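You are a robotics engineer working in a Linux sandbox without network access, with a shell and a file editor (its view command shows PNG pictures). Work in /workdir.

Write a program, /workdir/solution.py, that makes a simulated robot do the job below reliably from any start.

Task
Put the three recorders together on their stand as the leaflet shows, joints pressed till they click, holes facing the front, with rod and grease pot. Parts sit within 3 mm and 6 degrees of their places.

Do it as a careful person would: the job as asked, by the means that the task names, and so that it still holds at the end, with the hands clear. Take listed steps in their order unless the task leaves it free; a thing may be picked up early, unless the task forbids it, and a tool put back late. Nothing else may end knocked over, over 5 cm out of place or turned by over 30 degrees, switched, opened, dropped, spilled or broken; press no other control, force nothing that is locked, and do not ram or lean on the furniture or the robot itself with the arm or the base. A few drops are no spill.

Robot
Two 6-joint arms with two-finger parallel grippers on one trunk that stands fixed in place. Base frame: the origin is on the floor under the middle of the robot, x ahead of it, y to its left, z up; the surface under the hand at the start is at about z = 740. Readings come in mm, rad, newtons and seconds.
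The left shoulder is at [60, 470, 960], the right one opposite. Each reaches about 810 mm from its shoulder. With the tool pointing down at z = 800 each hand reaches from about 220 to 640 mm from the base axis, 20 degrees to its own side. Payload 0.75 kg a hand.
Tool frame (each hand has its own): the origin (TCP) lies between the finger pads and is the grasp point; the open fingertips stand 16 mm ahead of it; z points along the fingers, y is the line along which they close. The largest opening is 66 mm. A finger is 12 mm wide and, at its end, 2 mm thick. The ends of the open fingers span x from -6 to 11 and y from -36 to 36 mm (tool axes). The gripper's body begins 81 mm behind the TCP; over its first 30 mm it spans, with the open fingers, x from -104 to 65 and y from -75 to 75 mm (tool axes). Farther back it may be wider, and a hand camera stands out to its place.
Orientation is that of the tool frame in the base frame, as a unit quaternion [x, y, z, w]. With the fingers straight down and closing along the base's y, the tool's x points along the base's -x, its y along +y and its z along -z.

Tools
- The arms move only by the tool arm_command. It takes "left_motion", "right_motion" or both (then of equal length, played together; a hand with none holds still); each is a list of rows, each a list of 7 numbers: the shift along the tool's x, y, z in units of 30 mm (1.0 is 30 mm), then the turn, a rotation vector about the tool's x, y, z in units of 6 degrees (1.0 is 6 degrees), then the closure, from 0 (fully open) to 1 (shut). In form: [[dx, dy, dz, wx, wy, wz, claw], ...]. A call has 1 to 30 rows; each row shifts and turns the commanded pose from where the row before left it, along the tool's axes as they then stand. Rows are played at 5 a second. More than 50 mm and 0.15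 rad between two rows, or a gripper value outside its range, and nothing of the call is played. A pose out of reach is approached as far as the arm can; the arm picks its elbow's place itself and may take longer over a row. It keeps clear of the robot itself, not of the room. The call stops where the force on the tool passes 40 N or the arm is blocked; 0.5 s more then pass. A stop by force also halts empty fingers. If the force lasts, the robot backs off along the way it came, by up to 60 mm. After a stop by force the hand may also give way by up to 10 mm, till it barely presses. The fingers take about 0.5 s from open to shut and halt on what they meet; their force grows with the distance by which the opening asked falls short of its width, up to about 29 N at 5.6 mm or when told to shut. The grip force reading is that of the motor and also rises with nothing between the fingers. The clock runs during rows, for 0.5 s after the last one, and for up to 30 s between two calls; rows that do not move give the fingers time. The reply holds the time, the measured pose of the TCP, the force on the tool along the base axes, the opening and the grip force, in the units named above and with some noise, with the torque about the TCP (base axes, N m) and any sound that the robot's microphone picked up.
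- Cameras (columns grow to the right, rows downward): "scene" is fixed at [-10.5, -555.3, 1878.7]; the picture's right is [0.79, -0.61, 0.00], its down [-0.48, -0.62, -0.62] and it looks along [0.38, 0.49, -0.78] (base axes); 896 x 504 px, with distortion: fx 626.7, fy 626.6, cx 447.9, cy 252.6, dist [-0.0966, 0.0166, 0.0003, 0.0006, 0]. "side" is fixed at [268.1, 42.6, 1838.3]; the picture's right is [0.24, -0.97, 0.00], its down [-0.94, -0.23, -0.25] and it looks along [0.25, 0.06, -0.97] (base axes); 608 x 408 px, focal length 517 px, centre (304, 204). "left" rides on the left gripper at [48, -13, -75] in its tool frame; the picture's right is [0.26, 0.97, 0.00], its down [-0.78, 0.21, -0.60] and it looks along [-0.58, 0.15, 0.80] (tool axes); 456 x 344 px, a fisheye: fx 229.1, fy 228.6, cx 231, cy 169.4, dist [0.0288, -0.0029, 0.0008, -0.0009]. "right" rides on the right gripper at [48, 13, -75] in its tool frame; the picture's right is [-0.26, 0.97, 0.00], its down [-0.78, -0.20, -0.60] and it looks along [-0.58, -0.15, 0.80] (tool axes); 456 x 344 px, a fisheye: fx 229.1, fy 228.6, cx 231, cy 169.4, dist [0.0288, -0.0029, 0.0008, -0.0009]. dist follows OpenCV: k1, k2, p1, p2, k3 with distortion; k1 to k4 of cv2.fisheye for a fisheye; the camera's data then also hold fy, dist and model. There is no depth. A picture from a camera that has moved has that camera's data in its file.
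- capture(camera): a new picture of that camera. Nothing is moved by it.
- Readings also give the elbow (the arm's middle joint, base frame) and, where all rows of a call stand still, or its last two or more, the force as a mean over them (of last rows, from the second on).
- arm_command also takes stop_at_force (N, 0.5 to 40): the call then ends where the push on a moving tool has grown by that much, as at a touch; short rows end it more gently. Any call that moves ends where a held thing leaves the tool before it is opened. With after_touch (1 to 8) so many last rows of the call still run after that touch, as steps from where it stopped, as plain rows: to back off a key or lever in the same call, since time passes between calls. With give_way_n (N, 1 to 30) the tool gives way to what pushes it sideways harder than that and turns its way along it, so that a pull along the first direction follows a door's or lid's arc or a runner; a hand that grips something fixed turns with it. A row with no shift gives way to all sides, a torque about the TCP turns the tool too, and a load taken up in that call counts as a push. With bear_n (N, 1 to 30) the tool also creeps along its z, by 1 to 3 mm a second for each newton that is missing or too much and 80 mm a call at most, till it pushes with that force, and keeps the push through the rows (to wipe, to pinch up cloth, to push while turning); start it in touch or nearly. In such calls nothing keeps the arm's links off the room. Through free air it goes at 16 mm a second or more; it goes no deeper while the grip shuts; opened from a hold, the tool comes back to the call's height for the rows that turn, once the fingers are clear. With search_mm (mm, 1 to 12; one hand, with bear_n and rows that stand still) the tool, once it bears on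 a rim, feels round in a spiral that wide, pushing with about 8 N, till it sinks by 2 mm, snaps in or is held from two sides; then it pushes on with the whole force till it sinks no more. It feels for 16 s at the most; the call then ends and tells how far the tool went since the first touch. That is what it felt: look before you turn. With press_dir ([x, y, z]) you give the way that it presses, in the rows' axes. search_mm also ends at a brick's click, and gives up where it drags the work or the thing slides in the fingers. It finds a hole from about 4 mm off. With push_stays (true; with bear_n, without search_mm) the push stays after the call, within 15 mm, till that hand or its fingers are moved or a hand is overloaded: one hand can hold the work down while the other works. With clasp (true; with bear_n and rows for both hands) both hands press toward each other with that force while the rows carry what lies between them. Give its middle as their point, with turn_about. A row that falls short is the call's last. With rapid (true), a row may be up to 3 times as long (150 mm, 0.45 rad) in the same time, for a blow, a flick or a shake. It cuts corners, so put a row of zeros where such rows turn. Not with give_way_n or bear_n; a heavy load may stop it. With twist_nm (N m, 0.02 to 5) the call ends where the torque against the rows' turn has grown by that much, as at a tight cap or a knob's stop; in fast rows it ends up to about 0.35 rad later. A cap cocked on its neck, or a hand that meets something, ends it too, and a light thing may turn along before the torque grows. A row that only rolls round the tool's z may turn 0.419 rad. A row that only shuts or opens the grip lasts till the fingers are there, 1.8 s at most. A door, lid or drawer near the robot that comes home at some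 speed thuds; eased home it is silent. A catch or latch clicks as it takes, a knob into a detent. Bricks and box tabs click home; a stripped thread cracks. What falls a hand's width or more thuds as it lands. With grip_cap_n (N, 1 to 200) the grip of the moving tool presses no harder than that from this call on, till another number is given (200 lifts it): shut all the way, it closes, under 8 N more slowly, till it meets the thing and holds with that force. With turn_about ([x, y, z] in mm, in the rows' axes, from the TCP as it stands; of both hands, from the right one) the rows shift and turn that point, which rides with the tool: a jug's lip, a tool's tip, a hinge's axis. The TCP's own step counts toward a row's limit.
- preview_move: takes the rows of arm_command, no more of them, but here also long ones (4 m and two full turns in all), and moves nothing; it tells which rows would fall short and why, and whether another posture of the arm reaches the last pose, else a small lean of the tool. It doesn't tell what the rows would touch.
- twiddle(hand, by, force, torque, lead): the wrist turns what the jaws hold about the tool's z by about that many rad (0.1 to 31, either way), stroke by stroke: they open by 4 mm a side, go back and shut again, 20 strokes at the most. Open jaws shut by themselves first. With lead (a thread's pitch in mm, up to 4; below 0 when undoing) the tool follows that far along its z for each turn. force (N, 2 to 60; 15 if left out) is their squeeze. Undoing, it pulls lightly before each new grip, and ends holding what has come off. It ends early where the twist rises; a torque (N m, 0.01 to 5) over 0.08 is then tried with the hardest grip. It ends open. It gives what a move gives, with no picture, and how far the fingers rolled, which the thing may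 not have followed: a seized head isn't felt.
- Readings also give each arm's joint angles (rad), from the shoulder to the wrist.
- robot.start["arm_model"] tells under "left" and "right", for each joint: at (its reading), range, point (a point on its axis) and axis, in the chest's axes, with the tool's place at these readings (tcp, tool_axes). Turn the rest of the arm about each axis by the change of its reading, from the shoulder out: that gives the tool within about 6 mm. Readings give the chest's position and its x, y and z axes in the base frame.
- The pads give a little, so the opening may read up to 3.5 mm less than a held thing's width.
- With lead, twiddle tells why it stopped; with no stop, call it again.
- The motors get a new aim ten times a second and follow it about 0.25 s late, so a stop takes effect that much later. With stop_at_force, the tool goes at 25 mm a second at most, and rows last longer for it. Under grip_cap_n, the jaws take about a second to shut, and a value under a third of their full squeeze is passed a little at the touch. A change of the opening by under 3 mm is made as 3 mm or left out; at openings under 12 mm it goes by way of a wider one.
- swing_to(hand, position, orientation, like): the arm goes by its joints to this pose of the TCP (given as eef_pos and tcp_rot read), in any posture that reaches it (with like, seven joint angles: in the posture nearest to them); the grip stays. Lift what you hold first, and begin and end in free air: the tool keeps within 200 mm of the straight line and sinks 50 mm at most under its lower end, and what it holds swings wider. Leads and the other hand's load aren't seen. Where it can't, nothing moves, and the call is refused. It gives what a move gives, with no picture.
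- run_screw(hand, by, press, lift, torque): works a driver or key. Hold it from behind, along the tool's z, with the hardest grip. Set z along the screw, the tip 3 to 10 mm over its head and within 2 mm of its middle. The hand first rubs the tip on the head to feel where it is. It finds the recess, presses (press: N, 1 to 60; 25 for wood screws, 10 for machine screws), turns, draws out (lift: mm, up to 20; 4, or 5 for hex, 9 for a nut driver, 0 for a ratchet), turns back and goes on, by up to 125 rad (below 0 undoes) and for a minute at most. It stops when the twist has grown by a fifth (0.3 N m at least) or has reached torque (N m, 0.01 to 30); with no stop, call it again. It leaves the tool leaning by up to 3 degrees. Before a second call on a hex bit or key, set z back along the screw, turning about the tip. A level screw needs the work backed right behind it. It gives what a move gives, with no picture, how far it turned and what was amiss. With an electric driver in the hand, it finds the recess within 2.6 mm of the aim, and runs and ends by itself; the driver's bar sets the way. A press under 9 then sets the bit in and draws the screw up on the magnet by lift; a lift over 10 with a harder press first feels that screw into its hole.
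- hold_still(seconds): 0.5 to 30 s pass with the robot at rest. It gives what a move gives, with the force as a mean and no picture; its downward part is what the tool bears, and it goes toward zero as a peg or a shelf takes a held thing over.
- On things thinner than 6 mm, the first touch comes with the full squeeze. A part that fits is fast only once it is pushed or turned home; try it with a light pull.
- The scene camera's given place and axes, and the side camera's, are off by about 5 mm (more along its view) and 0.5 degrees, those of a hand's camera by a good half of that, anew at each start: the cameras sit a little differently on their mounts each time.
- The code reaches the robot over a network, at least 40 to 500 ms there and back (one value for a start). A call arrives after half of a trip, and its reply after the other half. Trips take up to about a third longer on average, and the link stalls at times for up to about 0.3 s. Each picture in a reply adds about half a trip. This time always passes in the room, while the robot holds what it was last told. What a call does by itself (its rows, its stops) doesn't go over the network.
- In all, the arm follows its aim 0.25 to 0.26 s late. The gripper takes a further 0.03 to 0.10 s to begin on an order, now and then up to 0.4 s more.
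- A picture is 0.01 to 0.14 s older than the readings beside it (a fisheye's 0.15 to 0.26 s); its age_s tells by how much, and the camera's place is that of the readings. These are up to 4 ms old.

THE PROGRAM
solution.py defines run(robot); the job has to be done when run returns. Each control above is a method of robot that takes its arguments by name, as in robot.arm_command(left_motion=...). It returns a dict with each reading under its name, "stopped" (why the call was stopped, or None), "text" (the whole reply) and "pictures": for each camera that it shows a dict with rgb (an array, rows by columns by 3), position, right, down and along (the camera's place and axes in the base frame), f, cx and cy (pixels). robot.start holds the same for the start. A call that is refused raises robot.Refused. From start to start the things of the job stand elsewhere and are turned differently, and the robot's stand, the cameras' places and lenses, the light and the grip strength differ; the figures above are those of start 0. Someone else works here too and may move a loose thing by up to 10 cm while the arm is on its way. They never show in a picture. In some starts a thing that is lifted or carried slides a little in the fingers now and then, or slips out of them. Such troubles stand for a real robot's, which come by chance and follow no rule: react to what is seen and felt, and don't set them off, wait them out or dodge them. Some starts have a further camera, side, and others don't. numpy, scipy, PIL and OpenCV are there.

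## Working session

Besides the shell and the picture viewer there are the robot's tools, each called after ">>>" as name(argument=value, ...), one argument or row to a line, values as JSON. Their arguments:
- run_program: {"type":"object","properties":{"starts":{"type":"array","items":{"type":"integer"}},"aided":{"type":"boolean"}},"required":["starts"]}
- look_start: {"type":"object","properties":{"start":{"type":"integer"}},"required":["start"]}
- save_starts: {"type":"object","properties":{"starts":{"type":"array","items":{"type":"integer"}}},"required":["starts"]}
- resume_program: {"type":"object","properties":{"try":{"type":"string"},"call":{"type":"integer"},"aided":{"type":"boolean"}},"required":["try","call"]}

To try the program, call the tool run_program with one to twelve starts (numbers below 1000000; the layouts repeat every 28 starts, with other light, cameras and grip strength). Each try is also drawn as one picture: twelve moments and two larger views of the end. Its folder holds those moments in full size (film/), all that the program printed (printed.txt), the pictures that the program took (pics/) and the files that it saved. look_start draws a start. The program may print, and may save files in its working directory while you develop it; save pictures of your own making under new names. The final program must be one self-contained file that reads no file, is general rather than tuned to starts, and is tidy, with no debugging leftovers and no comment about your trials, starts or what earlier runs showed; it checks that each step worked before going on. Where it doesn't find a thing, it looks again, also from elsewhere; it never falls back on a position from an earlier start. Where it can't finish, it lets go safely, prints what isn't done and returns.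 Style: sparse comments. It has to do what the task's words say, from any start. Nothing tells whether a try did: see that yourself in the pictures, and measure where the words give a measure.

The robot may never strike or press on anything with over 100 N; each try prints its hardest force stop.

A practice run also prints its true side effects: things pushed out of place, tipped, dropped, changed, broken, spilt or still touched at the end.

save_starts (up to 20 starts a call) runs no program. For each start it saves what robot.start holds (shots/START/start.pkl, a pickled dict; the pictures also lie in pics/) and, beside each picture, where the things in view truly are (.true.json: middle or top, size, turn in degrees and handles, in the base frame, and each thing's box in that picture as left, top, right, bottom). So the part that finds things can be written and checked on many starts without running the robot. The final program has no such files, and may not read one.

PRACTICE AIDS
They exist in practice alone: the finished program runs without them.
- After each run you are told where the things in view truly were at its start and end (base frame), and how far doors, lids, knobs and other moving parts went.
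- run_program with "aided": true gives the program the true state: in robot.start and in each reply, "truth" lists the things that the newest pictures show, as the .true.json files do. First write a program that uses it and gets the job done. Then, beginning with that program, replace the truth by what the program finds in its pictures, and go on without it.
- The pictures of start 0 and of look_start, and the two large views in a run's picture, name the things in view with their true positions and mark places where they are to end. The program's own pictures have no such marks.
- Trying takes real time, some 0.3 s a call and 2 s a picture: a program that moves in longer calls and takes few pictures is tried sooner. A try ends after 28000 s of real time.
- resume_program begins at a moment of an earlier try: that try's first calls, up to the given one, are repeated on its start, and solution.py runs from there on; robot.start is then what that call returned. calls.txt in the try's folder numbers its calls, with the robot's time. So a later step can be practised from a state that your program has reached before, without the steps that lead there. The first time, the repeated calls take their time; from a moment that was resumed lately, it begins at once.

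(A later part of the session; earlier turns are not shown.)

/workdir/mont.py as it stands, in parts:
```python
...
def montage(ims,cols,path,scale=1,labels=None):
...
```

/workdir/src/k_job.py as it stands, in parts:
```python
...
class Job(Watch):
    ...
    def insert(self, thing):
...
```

View /workdir/runs/045_start132/film.png

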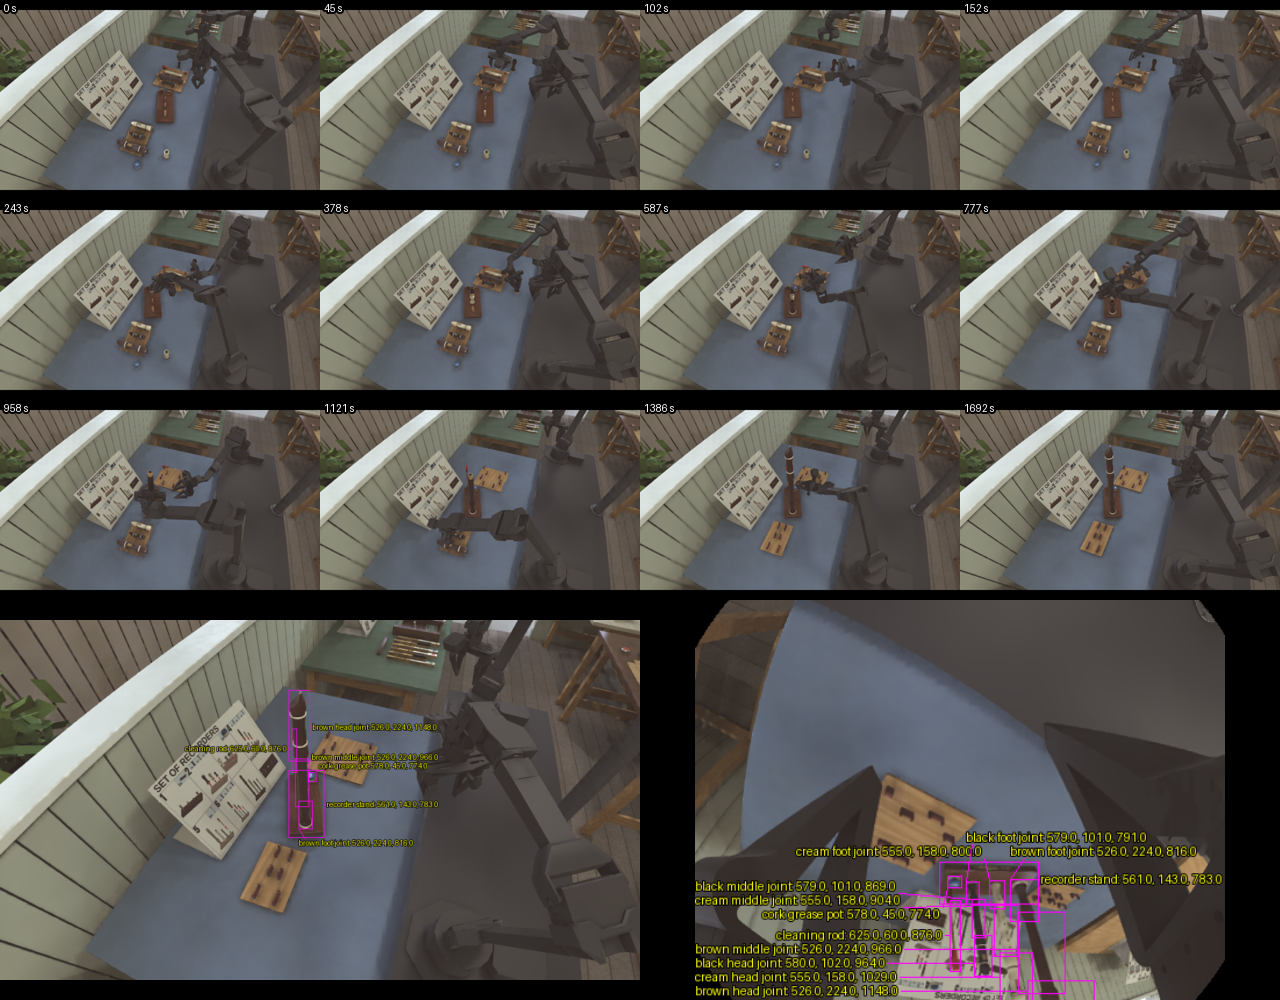

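```bash
cd /workdir && cat runs/045_start130/pics/050_*.json | head -c 900; echo; cat mont.py; python3 - <<'EOF'
import glob,os
caps=[l.split() for l in open('/workdir/runs/045_start130/calls.txt') if 'capture' in l]
P=sorted(glob.glob('/workdir/runs/045_start130/pics/*.png'))
print(len(caps),len(P),[os.path.basename(p) for p in P[:8]],os.path.basename(P[-1]))
print(' '.join('%s@%s/%d'%(os.path.basename(p)[:5],c[0],float(c[1])) for p,c in list(zip(P[4:],caps))[10:270]))
EOF
```

```text
import cv2,numpy as np
def montage(ims,cols,path,scale=1,labels=None):
    out=[]
    for i,im in enumerate(ims):
        im=cv2.resize(np.ascontiguousarray(im),None,fx=scale,fy=scale,interpolation=cv2.INTER_CUBIC if scale>=1 else cv2.INTER_AREA) if scale!=1 else im.copy()
        cv2.putText(im,str(labels[i] if labels is not None else i),(4,18),0,0.6,(255,255,0),2); out.append(im)
    H=max(i.shape[0] for i in out); W=max(i.shape[1] for i in out)
    out=[np.pad(i,((0,H-i.shape[0]),(0,W-i.shape[1]),(0,0))) for i in out]
    while len(out)%cols: out.append(out[0]*0)
    cv2.imwrite(path,np.vstack([np.hstack(out[i:i+cols]) for i in range(0,len(out),cols)])[...,::-1])
439 443 ['000_left.png', '000_right.png', '000_scene.png', '000_side.png', '004_scene.png', '005_side.png', '009_left.png', '013_left.png'] 989_right.png
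044_l@32/88 047_r@34/92 052_r@38/100 058_r@42/110 060_r@44/114 063_r@46/120 067_r@49/129 069_r@51/135 076_r@56/148 082_r@61/162 090_r@67/183 097_r@72/201 1002_@75/207 1005_@77/209 1008_@82/216 100_r@84/222 1011_@88/228 1015_@97/241 1018_@100/251 1024_@102/257 1028_@107/272 102_r@110/284 1031_@115/298 1033_@117/303 1047_@124/325 1049_@129/340 1051_@131/342 1055_@143/365 1059_@148/379 1065_@155/398 1067_@162/416 1071_@167/429 1078_@172/445 1080_@178/466 108_r@182/478 1094_@187/487 1096_@189/489 1101_@204/515 1104_@209/529 110_r@216/546 1114_@221/559 1120_@223/564 1122_@226/576 1125_@231/592 1128_@235/600 1140_@239/611 1142_@241/613 1144_@253/635 1146_@256/646 1149_@260/654 1151_@262/660 115_l@264/664 1162_@271/681 1165_@276/696 1167_@281/711 1169_@286/722 1172_@288/724 1174_@300/746 1188_@303/758 1191_@305/762 1195_@309/772 1197_@316/789 1203_@321/804 1206_@325/812 1217_@330/827 1221_@333/836 1226_@335/838 1228_@347/859 1236_@350/870 1239_@355/883 1243_@360/897 1247_@365/913 1251_@372/934 1253_@377/950 1258_@381/959 125_r@386/971 1262_@389/973 1265_@403/998 1276_@406/1008 1279_@410/1020 1283_@412/1027 1288_@417/1041 1293_@422/1058 1295_@426/1069 129_l@428/1073 1303_@432/1085 1309_@435/1088 1314_@449/1113 1317_@453/1121 131_l@460/1138 1328_@467/1158 1330_@469/1165 1333_@471/1170 1335_@478/1187 1338_@483/1201 1343_@486/1211 1350_@489/1214 1354_@502/1237 1357_@505/1248 1359_@507/1252 1373_@512/1268 1378_@517/1284 137_r@520/1296 1382_@524/1304 1386_@531/1321 1388_@537/1337 1395_@539/1339 1397_@552/1363 1404_@555/1373 1410_@559/1380 1413_@561/1387 141_l@565/1399 1423_@570/1413 1428_@577/1431 1430_@579/1436 1435_@585/1452 1438_@588/1455 1444_@599/1477 1448_@604/1490 1450_@611/1507 1452_@616/1521 1454_@620/1536 1456_@626/1557 1458_@631/1572 1460_@633/1580 1462_@636/1588 1464_@639/1591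 1468_@652/1614 146_r@655/1625 1472_@659/1632 1474_@664/1645 1476_@669/1659 1478_@674/1673 1480_@679/1688 1482_@686/1707 1487_@691/1717 1492_@693/1719 1494_@705/1742 149_r@707/1747 1503_@709/1753 1504_@712/1766 1508_@715/1777 1512_@719/1787 1514_@721/1789 1516_@728/1798 1524_@731/1804 1528_@733/1812 1530_@735/1817 1532_@738/1823 1539_@740/1825 1543_@745/1832 1545_@747/1838 1547_@750/1844 1554_@763/1863 1558_@766/1867 1560_@768/1871 1562_@781/1889 1573_@784/1893 1574_@786/1896 157_l@801/1916 1582_@804/1920 1585_@809/1931 1600_@812/1935 1607_@814/1940 1614_@824/1954 1617_@828/1965 1619_@830/1972 1627_@835/1986 1634_@838/1989 1636_@850/2015 1638_@857/2034 163_l@859/2037 1644_@861/2044 165_l@865/2056 1662_@870/2072 1664_@873/2083 1669_@875/2089 1671_@877/2097 1677_@879/2104 1681_@882/2111 1684_@884/2112 1686_@889/2119 1694_@895/2142 1695_@902/2152 1700_@906/2164 1702_@909/2167 1706_@915/2175 1709_@918/2184 1724_@921/2190 1726_@934/2208 1728_@937/2220 1730_@940/2231 1736_@943/2245 1741_@946/2254 1743_@949/2266 1756_@955/2286 1763_@959/2298 1765_@962/2306 1770_@964/2308 1772_@978/2338 1781_@980/2343 1785_@982/2351 1788_@986/2361 178_l@989/2373 1793_@995/2393 1805_@997/2400 1809_@1001/2410 1811_@1008/2431 1815_@1010/2433 1819_@1024/2459 1823_@1026/2467 1825_@1031/2479 1830_@1034/2490 1833_@1043/2517 1842_@1049/2536 1848_@1051/2540 184_r@1054/2549 1851_@1057/2552 1853_@1069/2579 1859_@1071/2587 1860_@1073/2592 1864_@1075/2596 1868_@1078/2605 1887_@1080/2606 1889_@1091/2624 1891_@1093/2631 1895_@1095/2636 1897_@1097/2641 1902_@1100/2649 1904_@1102/2650 1914_@1116/2673 1918_@1119/2683 191_l@1123/2692 1920_@1125/2697 1926_@1131/2712 1931_@1134/2715 1935_@1145/2734 1938_@1149/2744 1943_@1154/2754 1947_@1156/2756 1950_@1164/2768 1952_@1166/2774 1954_@1170/2785 1968_@1174/2794 1973_@1178/2804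 1976_@1180/2806 1978_@1185/2813 1984_@1189/2829 1987_@1192/2835 1990_@1203/2850 1993_@1206/2861 1995_@1210/2870 1997_@1215/2884 199_r@1220/2898 2018_@1222/2903 2022_@1229/2923 2026_@1235/2944 2031_@1240/2961 2033_@1243/2964 2044_@1254/2982cat: 'runs/045_start130/pics/050_*.json': No such file or directory
```

```bash
cd /workdir && cat > /tmp/m130.py <<'EOF'
import glob,os,sys,cv2; sys.path.insert(0,'/workdir')
from mont import montage
d='/workdir/runs/'+sys.argv[1]; a,b,step=map(int,sys.argv[2:5])
caps=[l.split() for l in open(d+'/calls.txt') if 'capture' in l]
P=sorted(glob.glob(d+'/pics/*.png'),key=lambda p:int(os.path.basename(p).split('_')[0]))[4:]
S=[(p,c) for p,c in zip(P,caps) if a<=int(c[0])<=b][::step]
ims=[cv2.resize(cv2.imread(p)[...,::-1],(304,229),interpolation=cv2.INTER_AREA) for p,c in S]
montage(ims,6,sys.argv[5],labels=['%s %s %ds'%(c[0],os.path.basename(p).split('_')[1][0],float(c[1])) for p,c in S]); print(len(S))
EOF
python3 /tmp/m130.py 045_start130 100 300 1 /tmp/a.png; python3 /tmp/m130.py 045_start130 300 560 1 /tmp/b.png
```

```text
40
53
```

View /tmp/a.png

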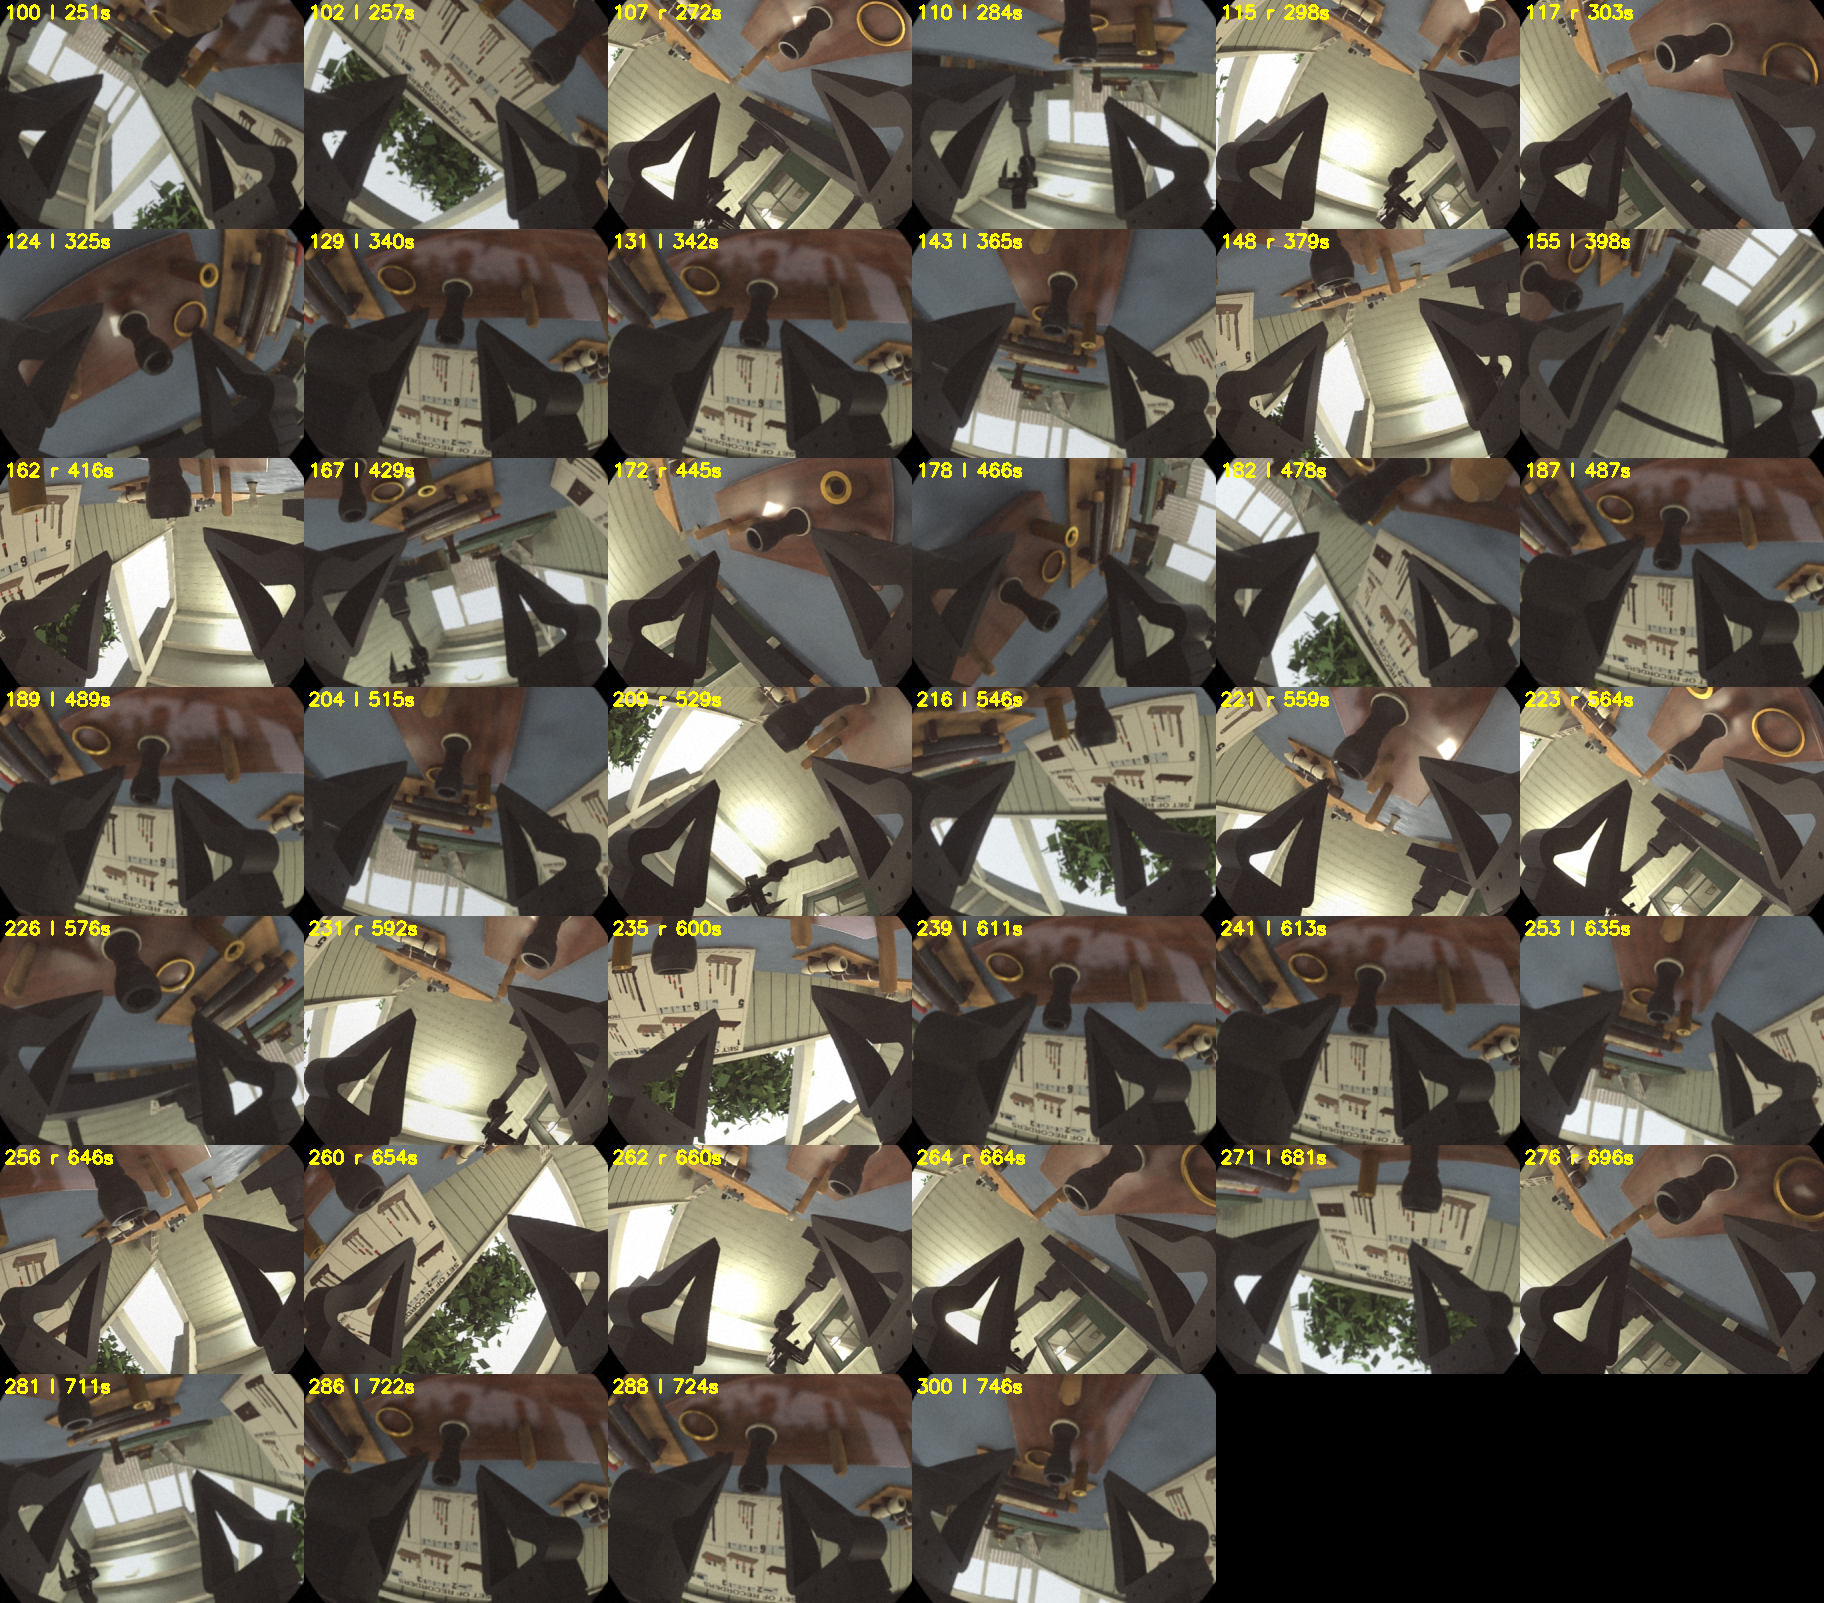

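```bash
cd /workdir && python3 /tmp/m130.py 045_start130 640 860 1 /tmp/b.png; python3 /tmp/m130.py 045_start130 860 1130 1 /tmp/c.png; sed -n '/def match_marks/,/^$/p;/^def marks/,/^$/p' src/*.py; cat src/d_parts.py | sed -n 1,139p
```

```text
45
62
def marks(colour, kind):
    """What a joint shows on its front (its -y side): (height, half height, half angle of a window or None for a hole)."""
    k, n = SCALES[colour]
    if kind == "head":
        return [(100.5 * n, 12.4 * n, 26 * DEG)]
    if kind == "foot":
        return [(83.7 * n, 2.5 * k, None)]
    holes = ((0.265, 2.2), (0.407, 2.5), (0.586, 2.3), (0.733, 2.8), (0.874, 2.1))
    return [(LOW_TENON * k + 190 * n * s, r * k, None) for s, r in holes]

def match_marks(view, C, scene, thing):
    """For each of ROLLS: how well the picture matches the marks turned by that much, and on how many pixels."""
    T, eye = thing.pose, C[:3, 3]
    x, y, eye_z = apply(inv(T), eye)
    ahead = int(round(np.arctan2(x, -y) / (2 * DEG))) + np.arange(-36, 37)
    likeness, pixels = np.zeros((2, len(ROLLS)))
    proud = HOLE_RIMS.get(thing.name, 0.0)
    for z, half, angle in marks(thing.colour, thing.kind):
        r, distance = thing.solids[0].radius(z) + proud, np.linalg.norm((x, y, eye_z - z))
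        pixel, squash = distance / view.lens.f[0], np.hypot(x, y) / distance
        if half < (2.0 if thing.colour == "black" else 1.1) * pixel or squash < 0.4:
            continue
        v = np.linspace(-1, 1, 21) * (1.6 * half + pixel if angle is None else 1.6 * half)
        wide = int(np.ceil((v[-1] / r if angle is None else angle + 10 * DEG) / (2 * DEG)))
        u = np.arange(-wide, wide + 1) * 2 * DEG
        blur = 1.15 * pixel / r / (2 * DEG), 1.15 * pixel / squash / (v[1] - v[0])
        templates = mark_templates(thing.colour, half, angle, *np.meshgrid(u * (r if angle is None else 1), v), blur)
        best, area = np.full((2, len(ahead) - 2 * wide), -1.0)
        for lift in (0, -0.6, 0.6) if angle is None else (0, -0.9, 0.9, -1.8, 1.8):
            heights = (z + lift + v)[:, None, None]
            points = apply(T, heading(ahead * 2 * DEG - np.pi / 2) * (thing.solids[0].radius(heights) + proud) + heights * EZ)
            at = view.project(C, points)
            if not lift:
                rows, vital = (slice(0, 21, 2), np.ones(len(u))) if angle is None else (slice(4, 17, 2), np.abs(u) < angle + DEG)
                sight = (points - eye)[rows].reshape(-1, 3)
                shown = (cast(scene, eye, unit(sight))[0] > np.linalg.norm(sight, axis=1) - 2).reshape(-1, len(ahead))
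                shown = np.convolve(~(shown.all(0) & view.inside(at, 2).all(0)), vital, "valid") == 0
                area = shown * np.cos(np.linspace(-1, 1, len(shown)) * (len(shown) - 1) * DEG) * squash * np.ptp(u) * r * np.ptp(v) / pixel ** 2
            strip = sample(view.rgb, at)
            best = np.maximum(best, correlate(shades(strip), shades(templates)))
            if angle is not None:
                best = np.maximum(best, 0.92 * correlate(warmth(strip), warmth(templates)))
        columns = (ahead[wide:-wide] + 90) % 180
        likeness[columns] += best * area
        pixels[columns] += area
    return likeness / np.maximum(pixels, 1), pixels
from f_find import *

from c_solid import *

# ---------------------------------------------------------------- the things of the job

# Each recorder is the brown one scaled: (across, along).
SCALES = {"brown": (1.0, 1.0), "cream": (0.76, 0.689), "black": (0.635, 0.521)}
TRIM = {"brown": "cream", "cream": "brown", "black": "cream"}
STAND_TOP = 24.0
PEGS = {"brown": (-88.5, 6.7, 86.0), "cream": (-16.0, 4.7, 66.0), "black": (46.3, 3.8, 55.0)}
RING, SOCKET = (98.5, -24.0), (102.5, 28.2)
LOW_TENON, TOP_TENON = 16.8, 20.8


def foot_shape(colour):
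    k, n = SCALES[colour]
    top, trim = 104.5 * n, TRIM[colour]
    rows = [(0, 8 * k, trim), (0, 21 * k, trim), (8.7 * k, 21 * k, trim), (8.7 * k, 19.8 * k, colour)]
    profile = ((28, 13), (55, 11.8), (61, 13.2), (66.5, 12.3), (78, 16.9), (93, 17.8), (104.5, 15.4))
    rows += [(z * n, r * k, colour) for z, r in profile]
    return [Lathe(rows + [(top, 10.7 * k, "dark"), (top - LOW_TENON * k, 10.7 * k, "dark"), (top - LOW_TENON * k, 0, "dark")])]


def middle_shape(colour):
    k, n = SCALES[colour]
    a, b = LOW_TENON * k, LOW_TENON * k + 190 * n
    top = b + TOP_TENON * k
    return [Lathe([(0, 0, "dark"), (0, 7 * k, "cork"), (0, 10.1 * k, "cork"), (a, 10.1 * k, colour), (a, 12.4 * k, colour),
                   (b, 14.6 * k, colour), (b, 11.9 * k, "cork"), (top, 11.9 * k, "cork"), (top, 8 * k, "dark"), (top, 0, "dark")])]


def head_shape(colour):
    k, n = SCALES[colour]

    def band(z, below, above):
        a, b, trim = z * n - 2 * k, z * n + 2 * k, TRIM[colour]
        return [(a, below * k, trim), (a, 16.6 * k, trim), (b, 16.6 * k, trim), (b, above * k, colour)]

    def wood(*profile):
        return [(z * n, r * k, colour) for z, r in profile]

    socket = [(TOP_TENON * k, 0, "dark"), (TOP_TENON * k, 12.8 * k, "dark"), (0, 12.8 * k, colour)]
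    return [Lathe(socket + wood((0, 16), (9.8, 19), (27.8, 18.1)) + band(44.3, 14.3, 15.1) + band(126.4, 15.7, 15.1)
                  + wood((141.3, 18.1)) + [(z * n, r * k, "beak") for z, r in ((151, 16.4), (178, 9), (178, 0))])]


# How far the rims of the holes stand out, in mm.
HOLE_RIMS = {"black foot": 0.25, "black middle": 0.45, "cream foot": 0.2, "cream middle": 0.25, "brown foot": 0.5, "brown middle": 0.5}


def marks(colour, kind):
    """What a joint shows on its front (its -y side): (height, half height, half angle of a window or None for a hole)."""
    k, n = SCALES[colour]
    if kind == "head":
        return [(100.5 * n, 12.4 * n, 26 * DEG)]
    if kind == "foot":
        return [(83.7 * n, 2.5 * k, None)]
    holes = ((0.265, 2.2), (0.407, 2.5), (0.586, 2.3), (0.733, 2.8), (0.874, 2.1))
    return [(LOW_TENON * k + 190 * n * s, r * k, None) for s, r in holes]


def rod_shape():
    return [Lathe([(0, 0, "oak"), (0, 2.6, "oak"), (171.6, 2.6, "red"), (171.6, 4.6, "red"), (174.6, 6.6, "red"),
                   (221.6, 6.6, "red"), (224.6, 4.6, "red"), (224.6, 0, "red")])]


def pot_shape():
    return [Lathe([(0, 0, "pot"), (0, 14.4, "pot"), (13.2, 14.4, "lid"), (13.2, 14.9, "lid"), (20.6, 14.9, "lid"), (20.6, 0, "lid")])]


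def stand_shape():
    h = STAND_TOP
    pegs = [Lathe([(h, 0, "peg"), (h, r, "peg"), (top - 5, r, "peg"), (top, 0.57 * r, "peg"), (top, 0, "peg")], (x, 0, 0))
            for x, r, top in PEGS.values()]
    ring = Lathe([(h, 15.5, "brass"), (h, 20.2, "brass"), (30, 20.2, "brass"), (30, 15.5, "brass"), (h, 15.5, "brass")], (*RING, 0))
    socket = Lathe([(h, 0, "brown"), (h, 8.2, "brown"), (61, 8.2, "brass"), (62, 8.2, "brass"), (62, 3.7, "dark"),
                    (h + 1, 3.7, "dark"), (h + 1, 0, "dark")], (*SOCKET, 0))
    return [board(125, 55, h, 4, "stand"), *pegs, ring, socket]


def leaflet_shape():
    sheet = Hull([(x, y, z) for x in (-210, 210) for y, z in ((-96, 1), (-93, 0), (54, 264), (57, 262))], "paper")
    return [sheet, box((-210, 210), (-94, 96), (0, 1.5), "paper")]


# What lies on the rests: its place across and along, the radius of its cradles and where they stand.
RESTS = {
    "long rest": ((106.5, 110), {"black middle": (-78.5, -3, 9, (-40, 36)), "brown middle": (-23.5, -3, 14, (-74, 71)),
                                 "cream middle": (31.5, -3, 11, (-52, 47)), "rod": (86, -3, 5, (-84, 88))}),
    "short rest": ((97.5, 65), {"brown head": (-67.5, 0, 16, (-30, 28)), "black head": (2.5, 0, 10, (-15, 15)),
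                                "cream head": (67.5, 0, 12, (-19, 19))}),
}
CRADLE_Z = 31.8


def rest_shape(name):
    (a, b), things = RESTS[name]
    cradles = [box((x - r - 3.5, x + r + 3.5), (y - 4, y + 4), (8, CRADLE_Z - 0.5 * r), "felt")
               for x, _, r, ys in things.values() for y in ys]
    return [board(a, b, 8.5, 2.5, "oak"), *cradles]


def shapes():
    found = {"stand": stand_shape(), "leaflet": leaflet_shape(), "pot": pot_shape(), "rod": rod_shape()}
    found.update({name: rest_shape(name) for name in RESTS})
    for colour in SCALES:
        found.update({colour + " foot": foot_shape(colour), colour + " middle": middle_shape(colour),
                      colour + " head": head_shape(colour)})
    return found


# ---------------------------------------------------------------- the robot's own shape

def finger_shape(side):
    blade = [(x, y, 16.5) for x in (-2.5, 11) for y in (-0.7, 3.5)]
    blade += [(-27, 6, -58), (-26, 30, -58), (21, 3.5, -38), (20, 25, -34), (20, 6, -84), (22, 31, -84), (-26, 6, -84), (-26, 31, -84)]
    bump = [(19.5 + 13 * np.cos(a), y, -50 + 13 * np.sin(a)) for a in np.arange(8) * np.pi / 4 for y in (3.5, 28)]
    return [Hull(np.array(corners) * (1, side, 1), "robot") for corners in (blade, bump)]


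def tube(radius, start, end):
    return Lathe([(start, 0, "robot"), (start, radius, "robot"), (end, radius, "robot"), (end, 0, "robot")])


FINGERS = {side: finger_shape(side) for side in (1, -1)}
PALM = [box((-32, 32), (-76, 76), (-113, -80), "robot"), box((-32, 32), (-34, 34), (-225, -113), "robot"),
        box((-116, -32), (-28, 28), (-155, -92), "robot"), box((32, 66), (-28, 28), (-108, -76), "robot")]
UPPER_ARM, FOREARM = [tube(65, -60, 330)], [tube(45, -40, 330)]
PLATFORM = [box((-400, 235), (-700, 700), (500, 840), "robot")]
TURRET = [tube(110, -150, 20)]

# Balls (x, y, z, radius) that fill a finger, from its tip back, and the rest of the hand.
FINGER_BALLS = np.array([(x, 1.4 + 14 * t, 15 - 73 * t, 1.8 + 9 * t) for t in (0, 0.09, 0.2) for x in (-0.7 - 16 * t, 9.2 + 4 * t)]
                        + [(x, y, 15 - 73 * t, 4) for t in (0.33, 0.48, 0.63) for x in (1.5 - 24 * t, 7 + 14 * t) for y in (3.3 + 6 * t, 28 * t)]
                        + [(x, y, z, 7) for z, x in ((-45, -15.5), (-59, -20)) for y in (12, 1 - 0.38 * z)]
                        + [(19.5, 16, -48, 14), (-14, 18, -73, 14), (10, 18, -73, 14)])
PALM_BALLS = np.array([(x, y, -97, 18) for x in (-12, 12) for y in range(-60, 61, 24)]
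                      + [(50, -13, -84, 17), (50, 13, -84, 17), (-90, 0, -122, 29), (-55, 0, -125, 24),
                         (0, 0, -135, 36), (0, 0, -168, 36), (0, 0, -200, 42)], float)
FOREARM_BALLS = np.array([(0, 0, z, 38) for z in range(50, 300, 45)] + [(0, 0, 0, 55)], float)
```

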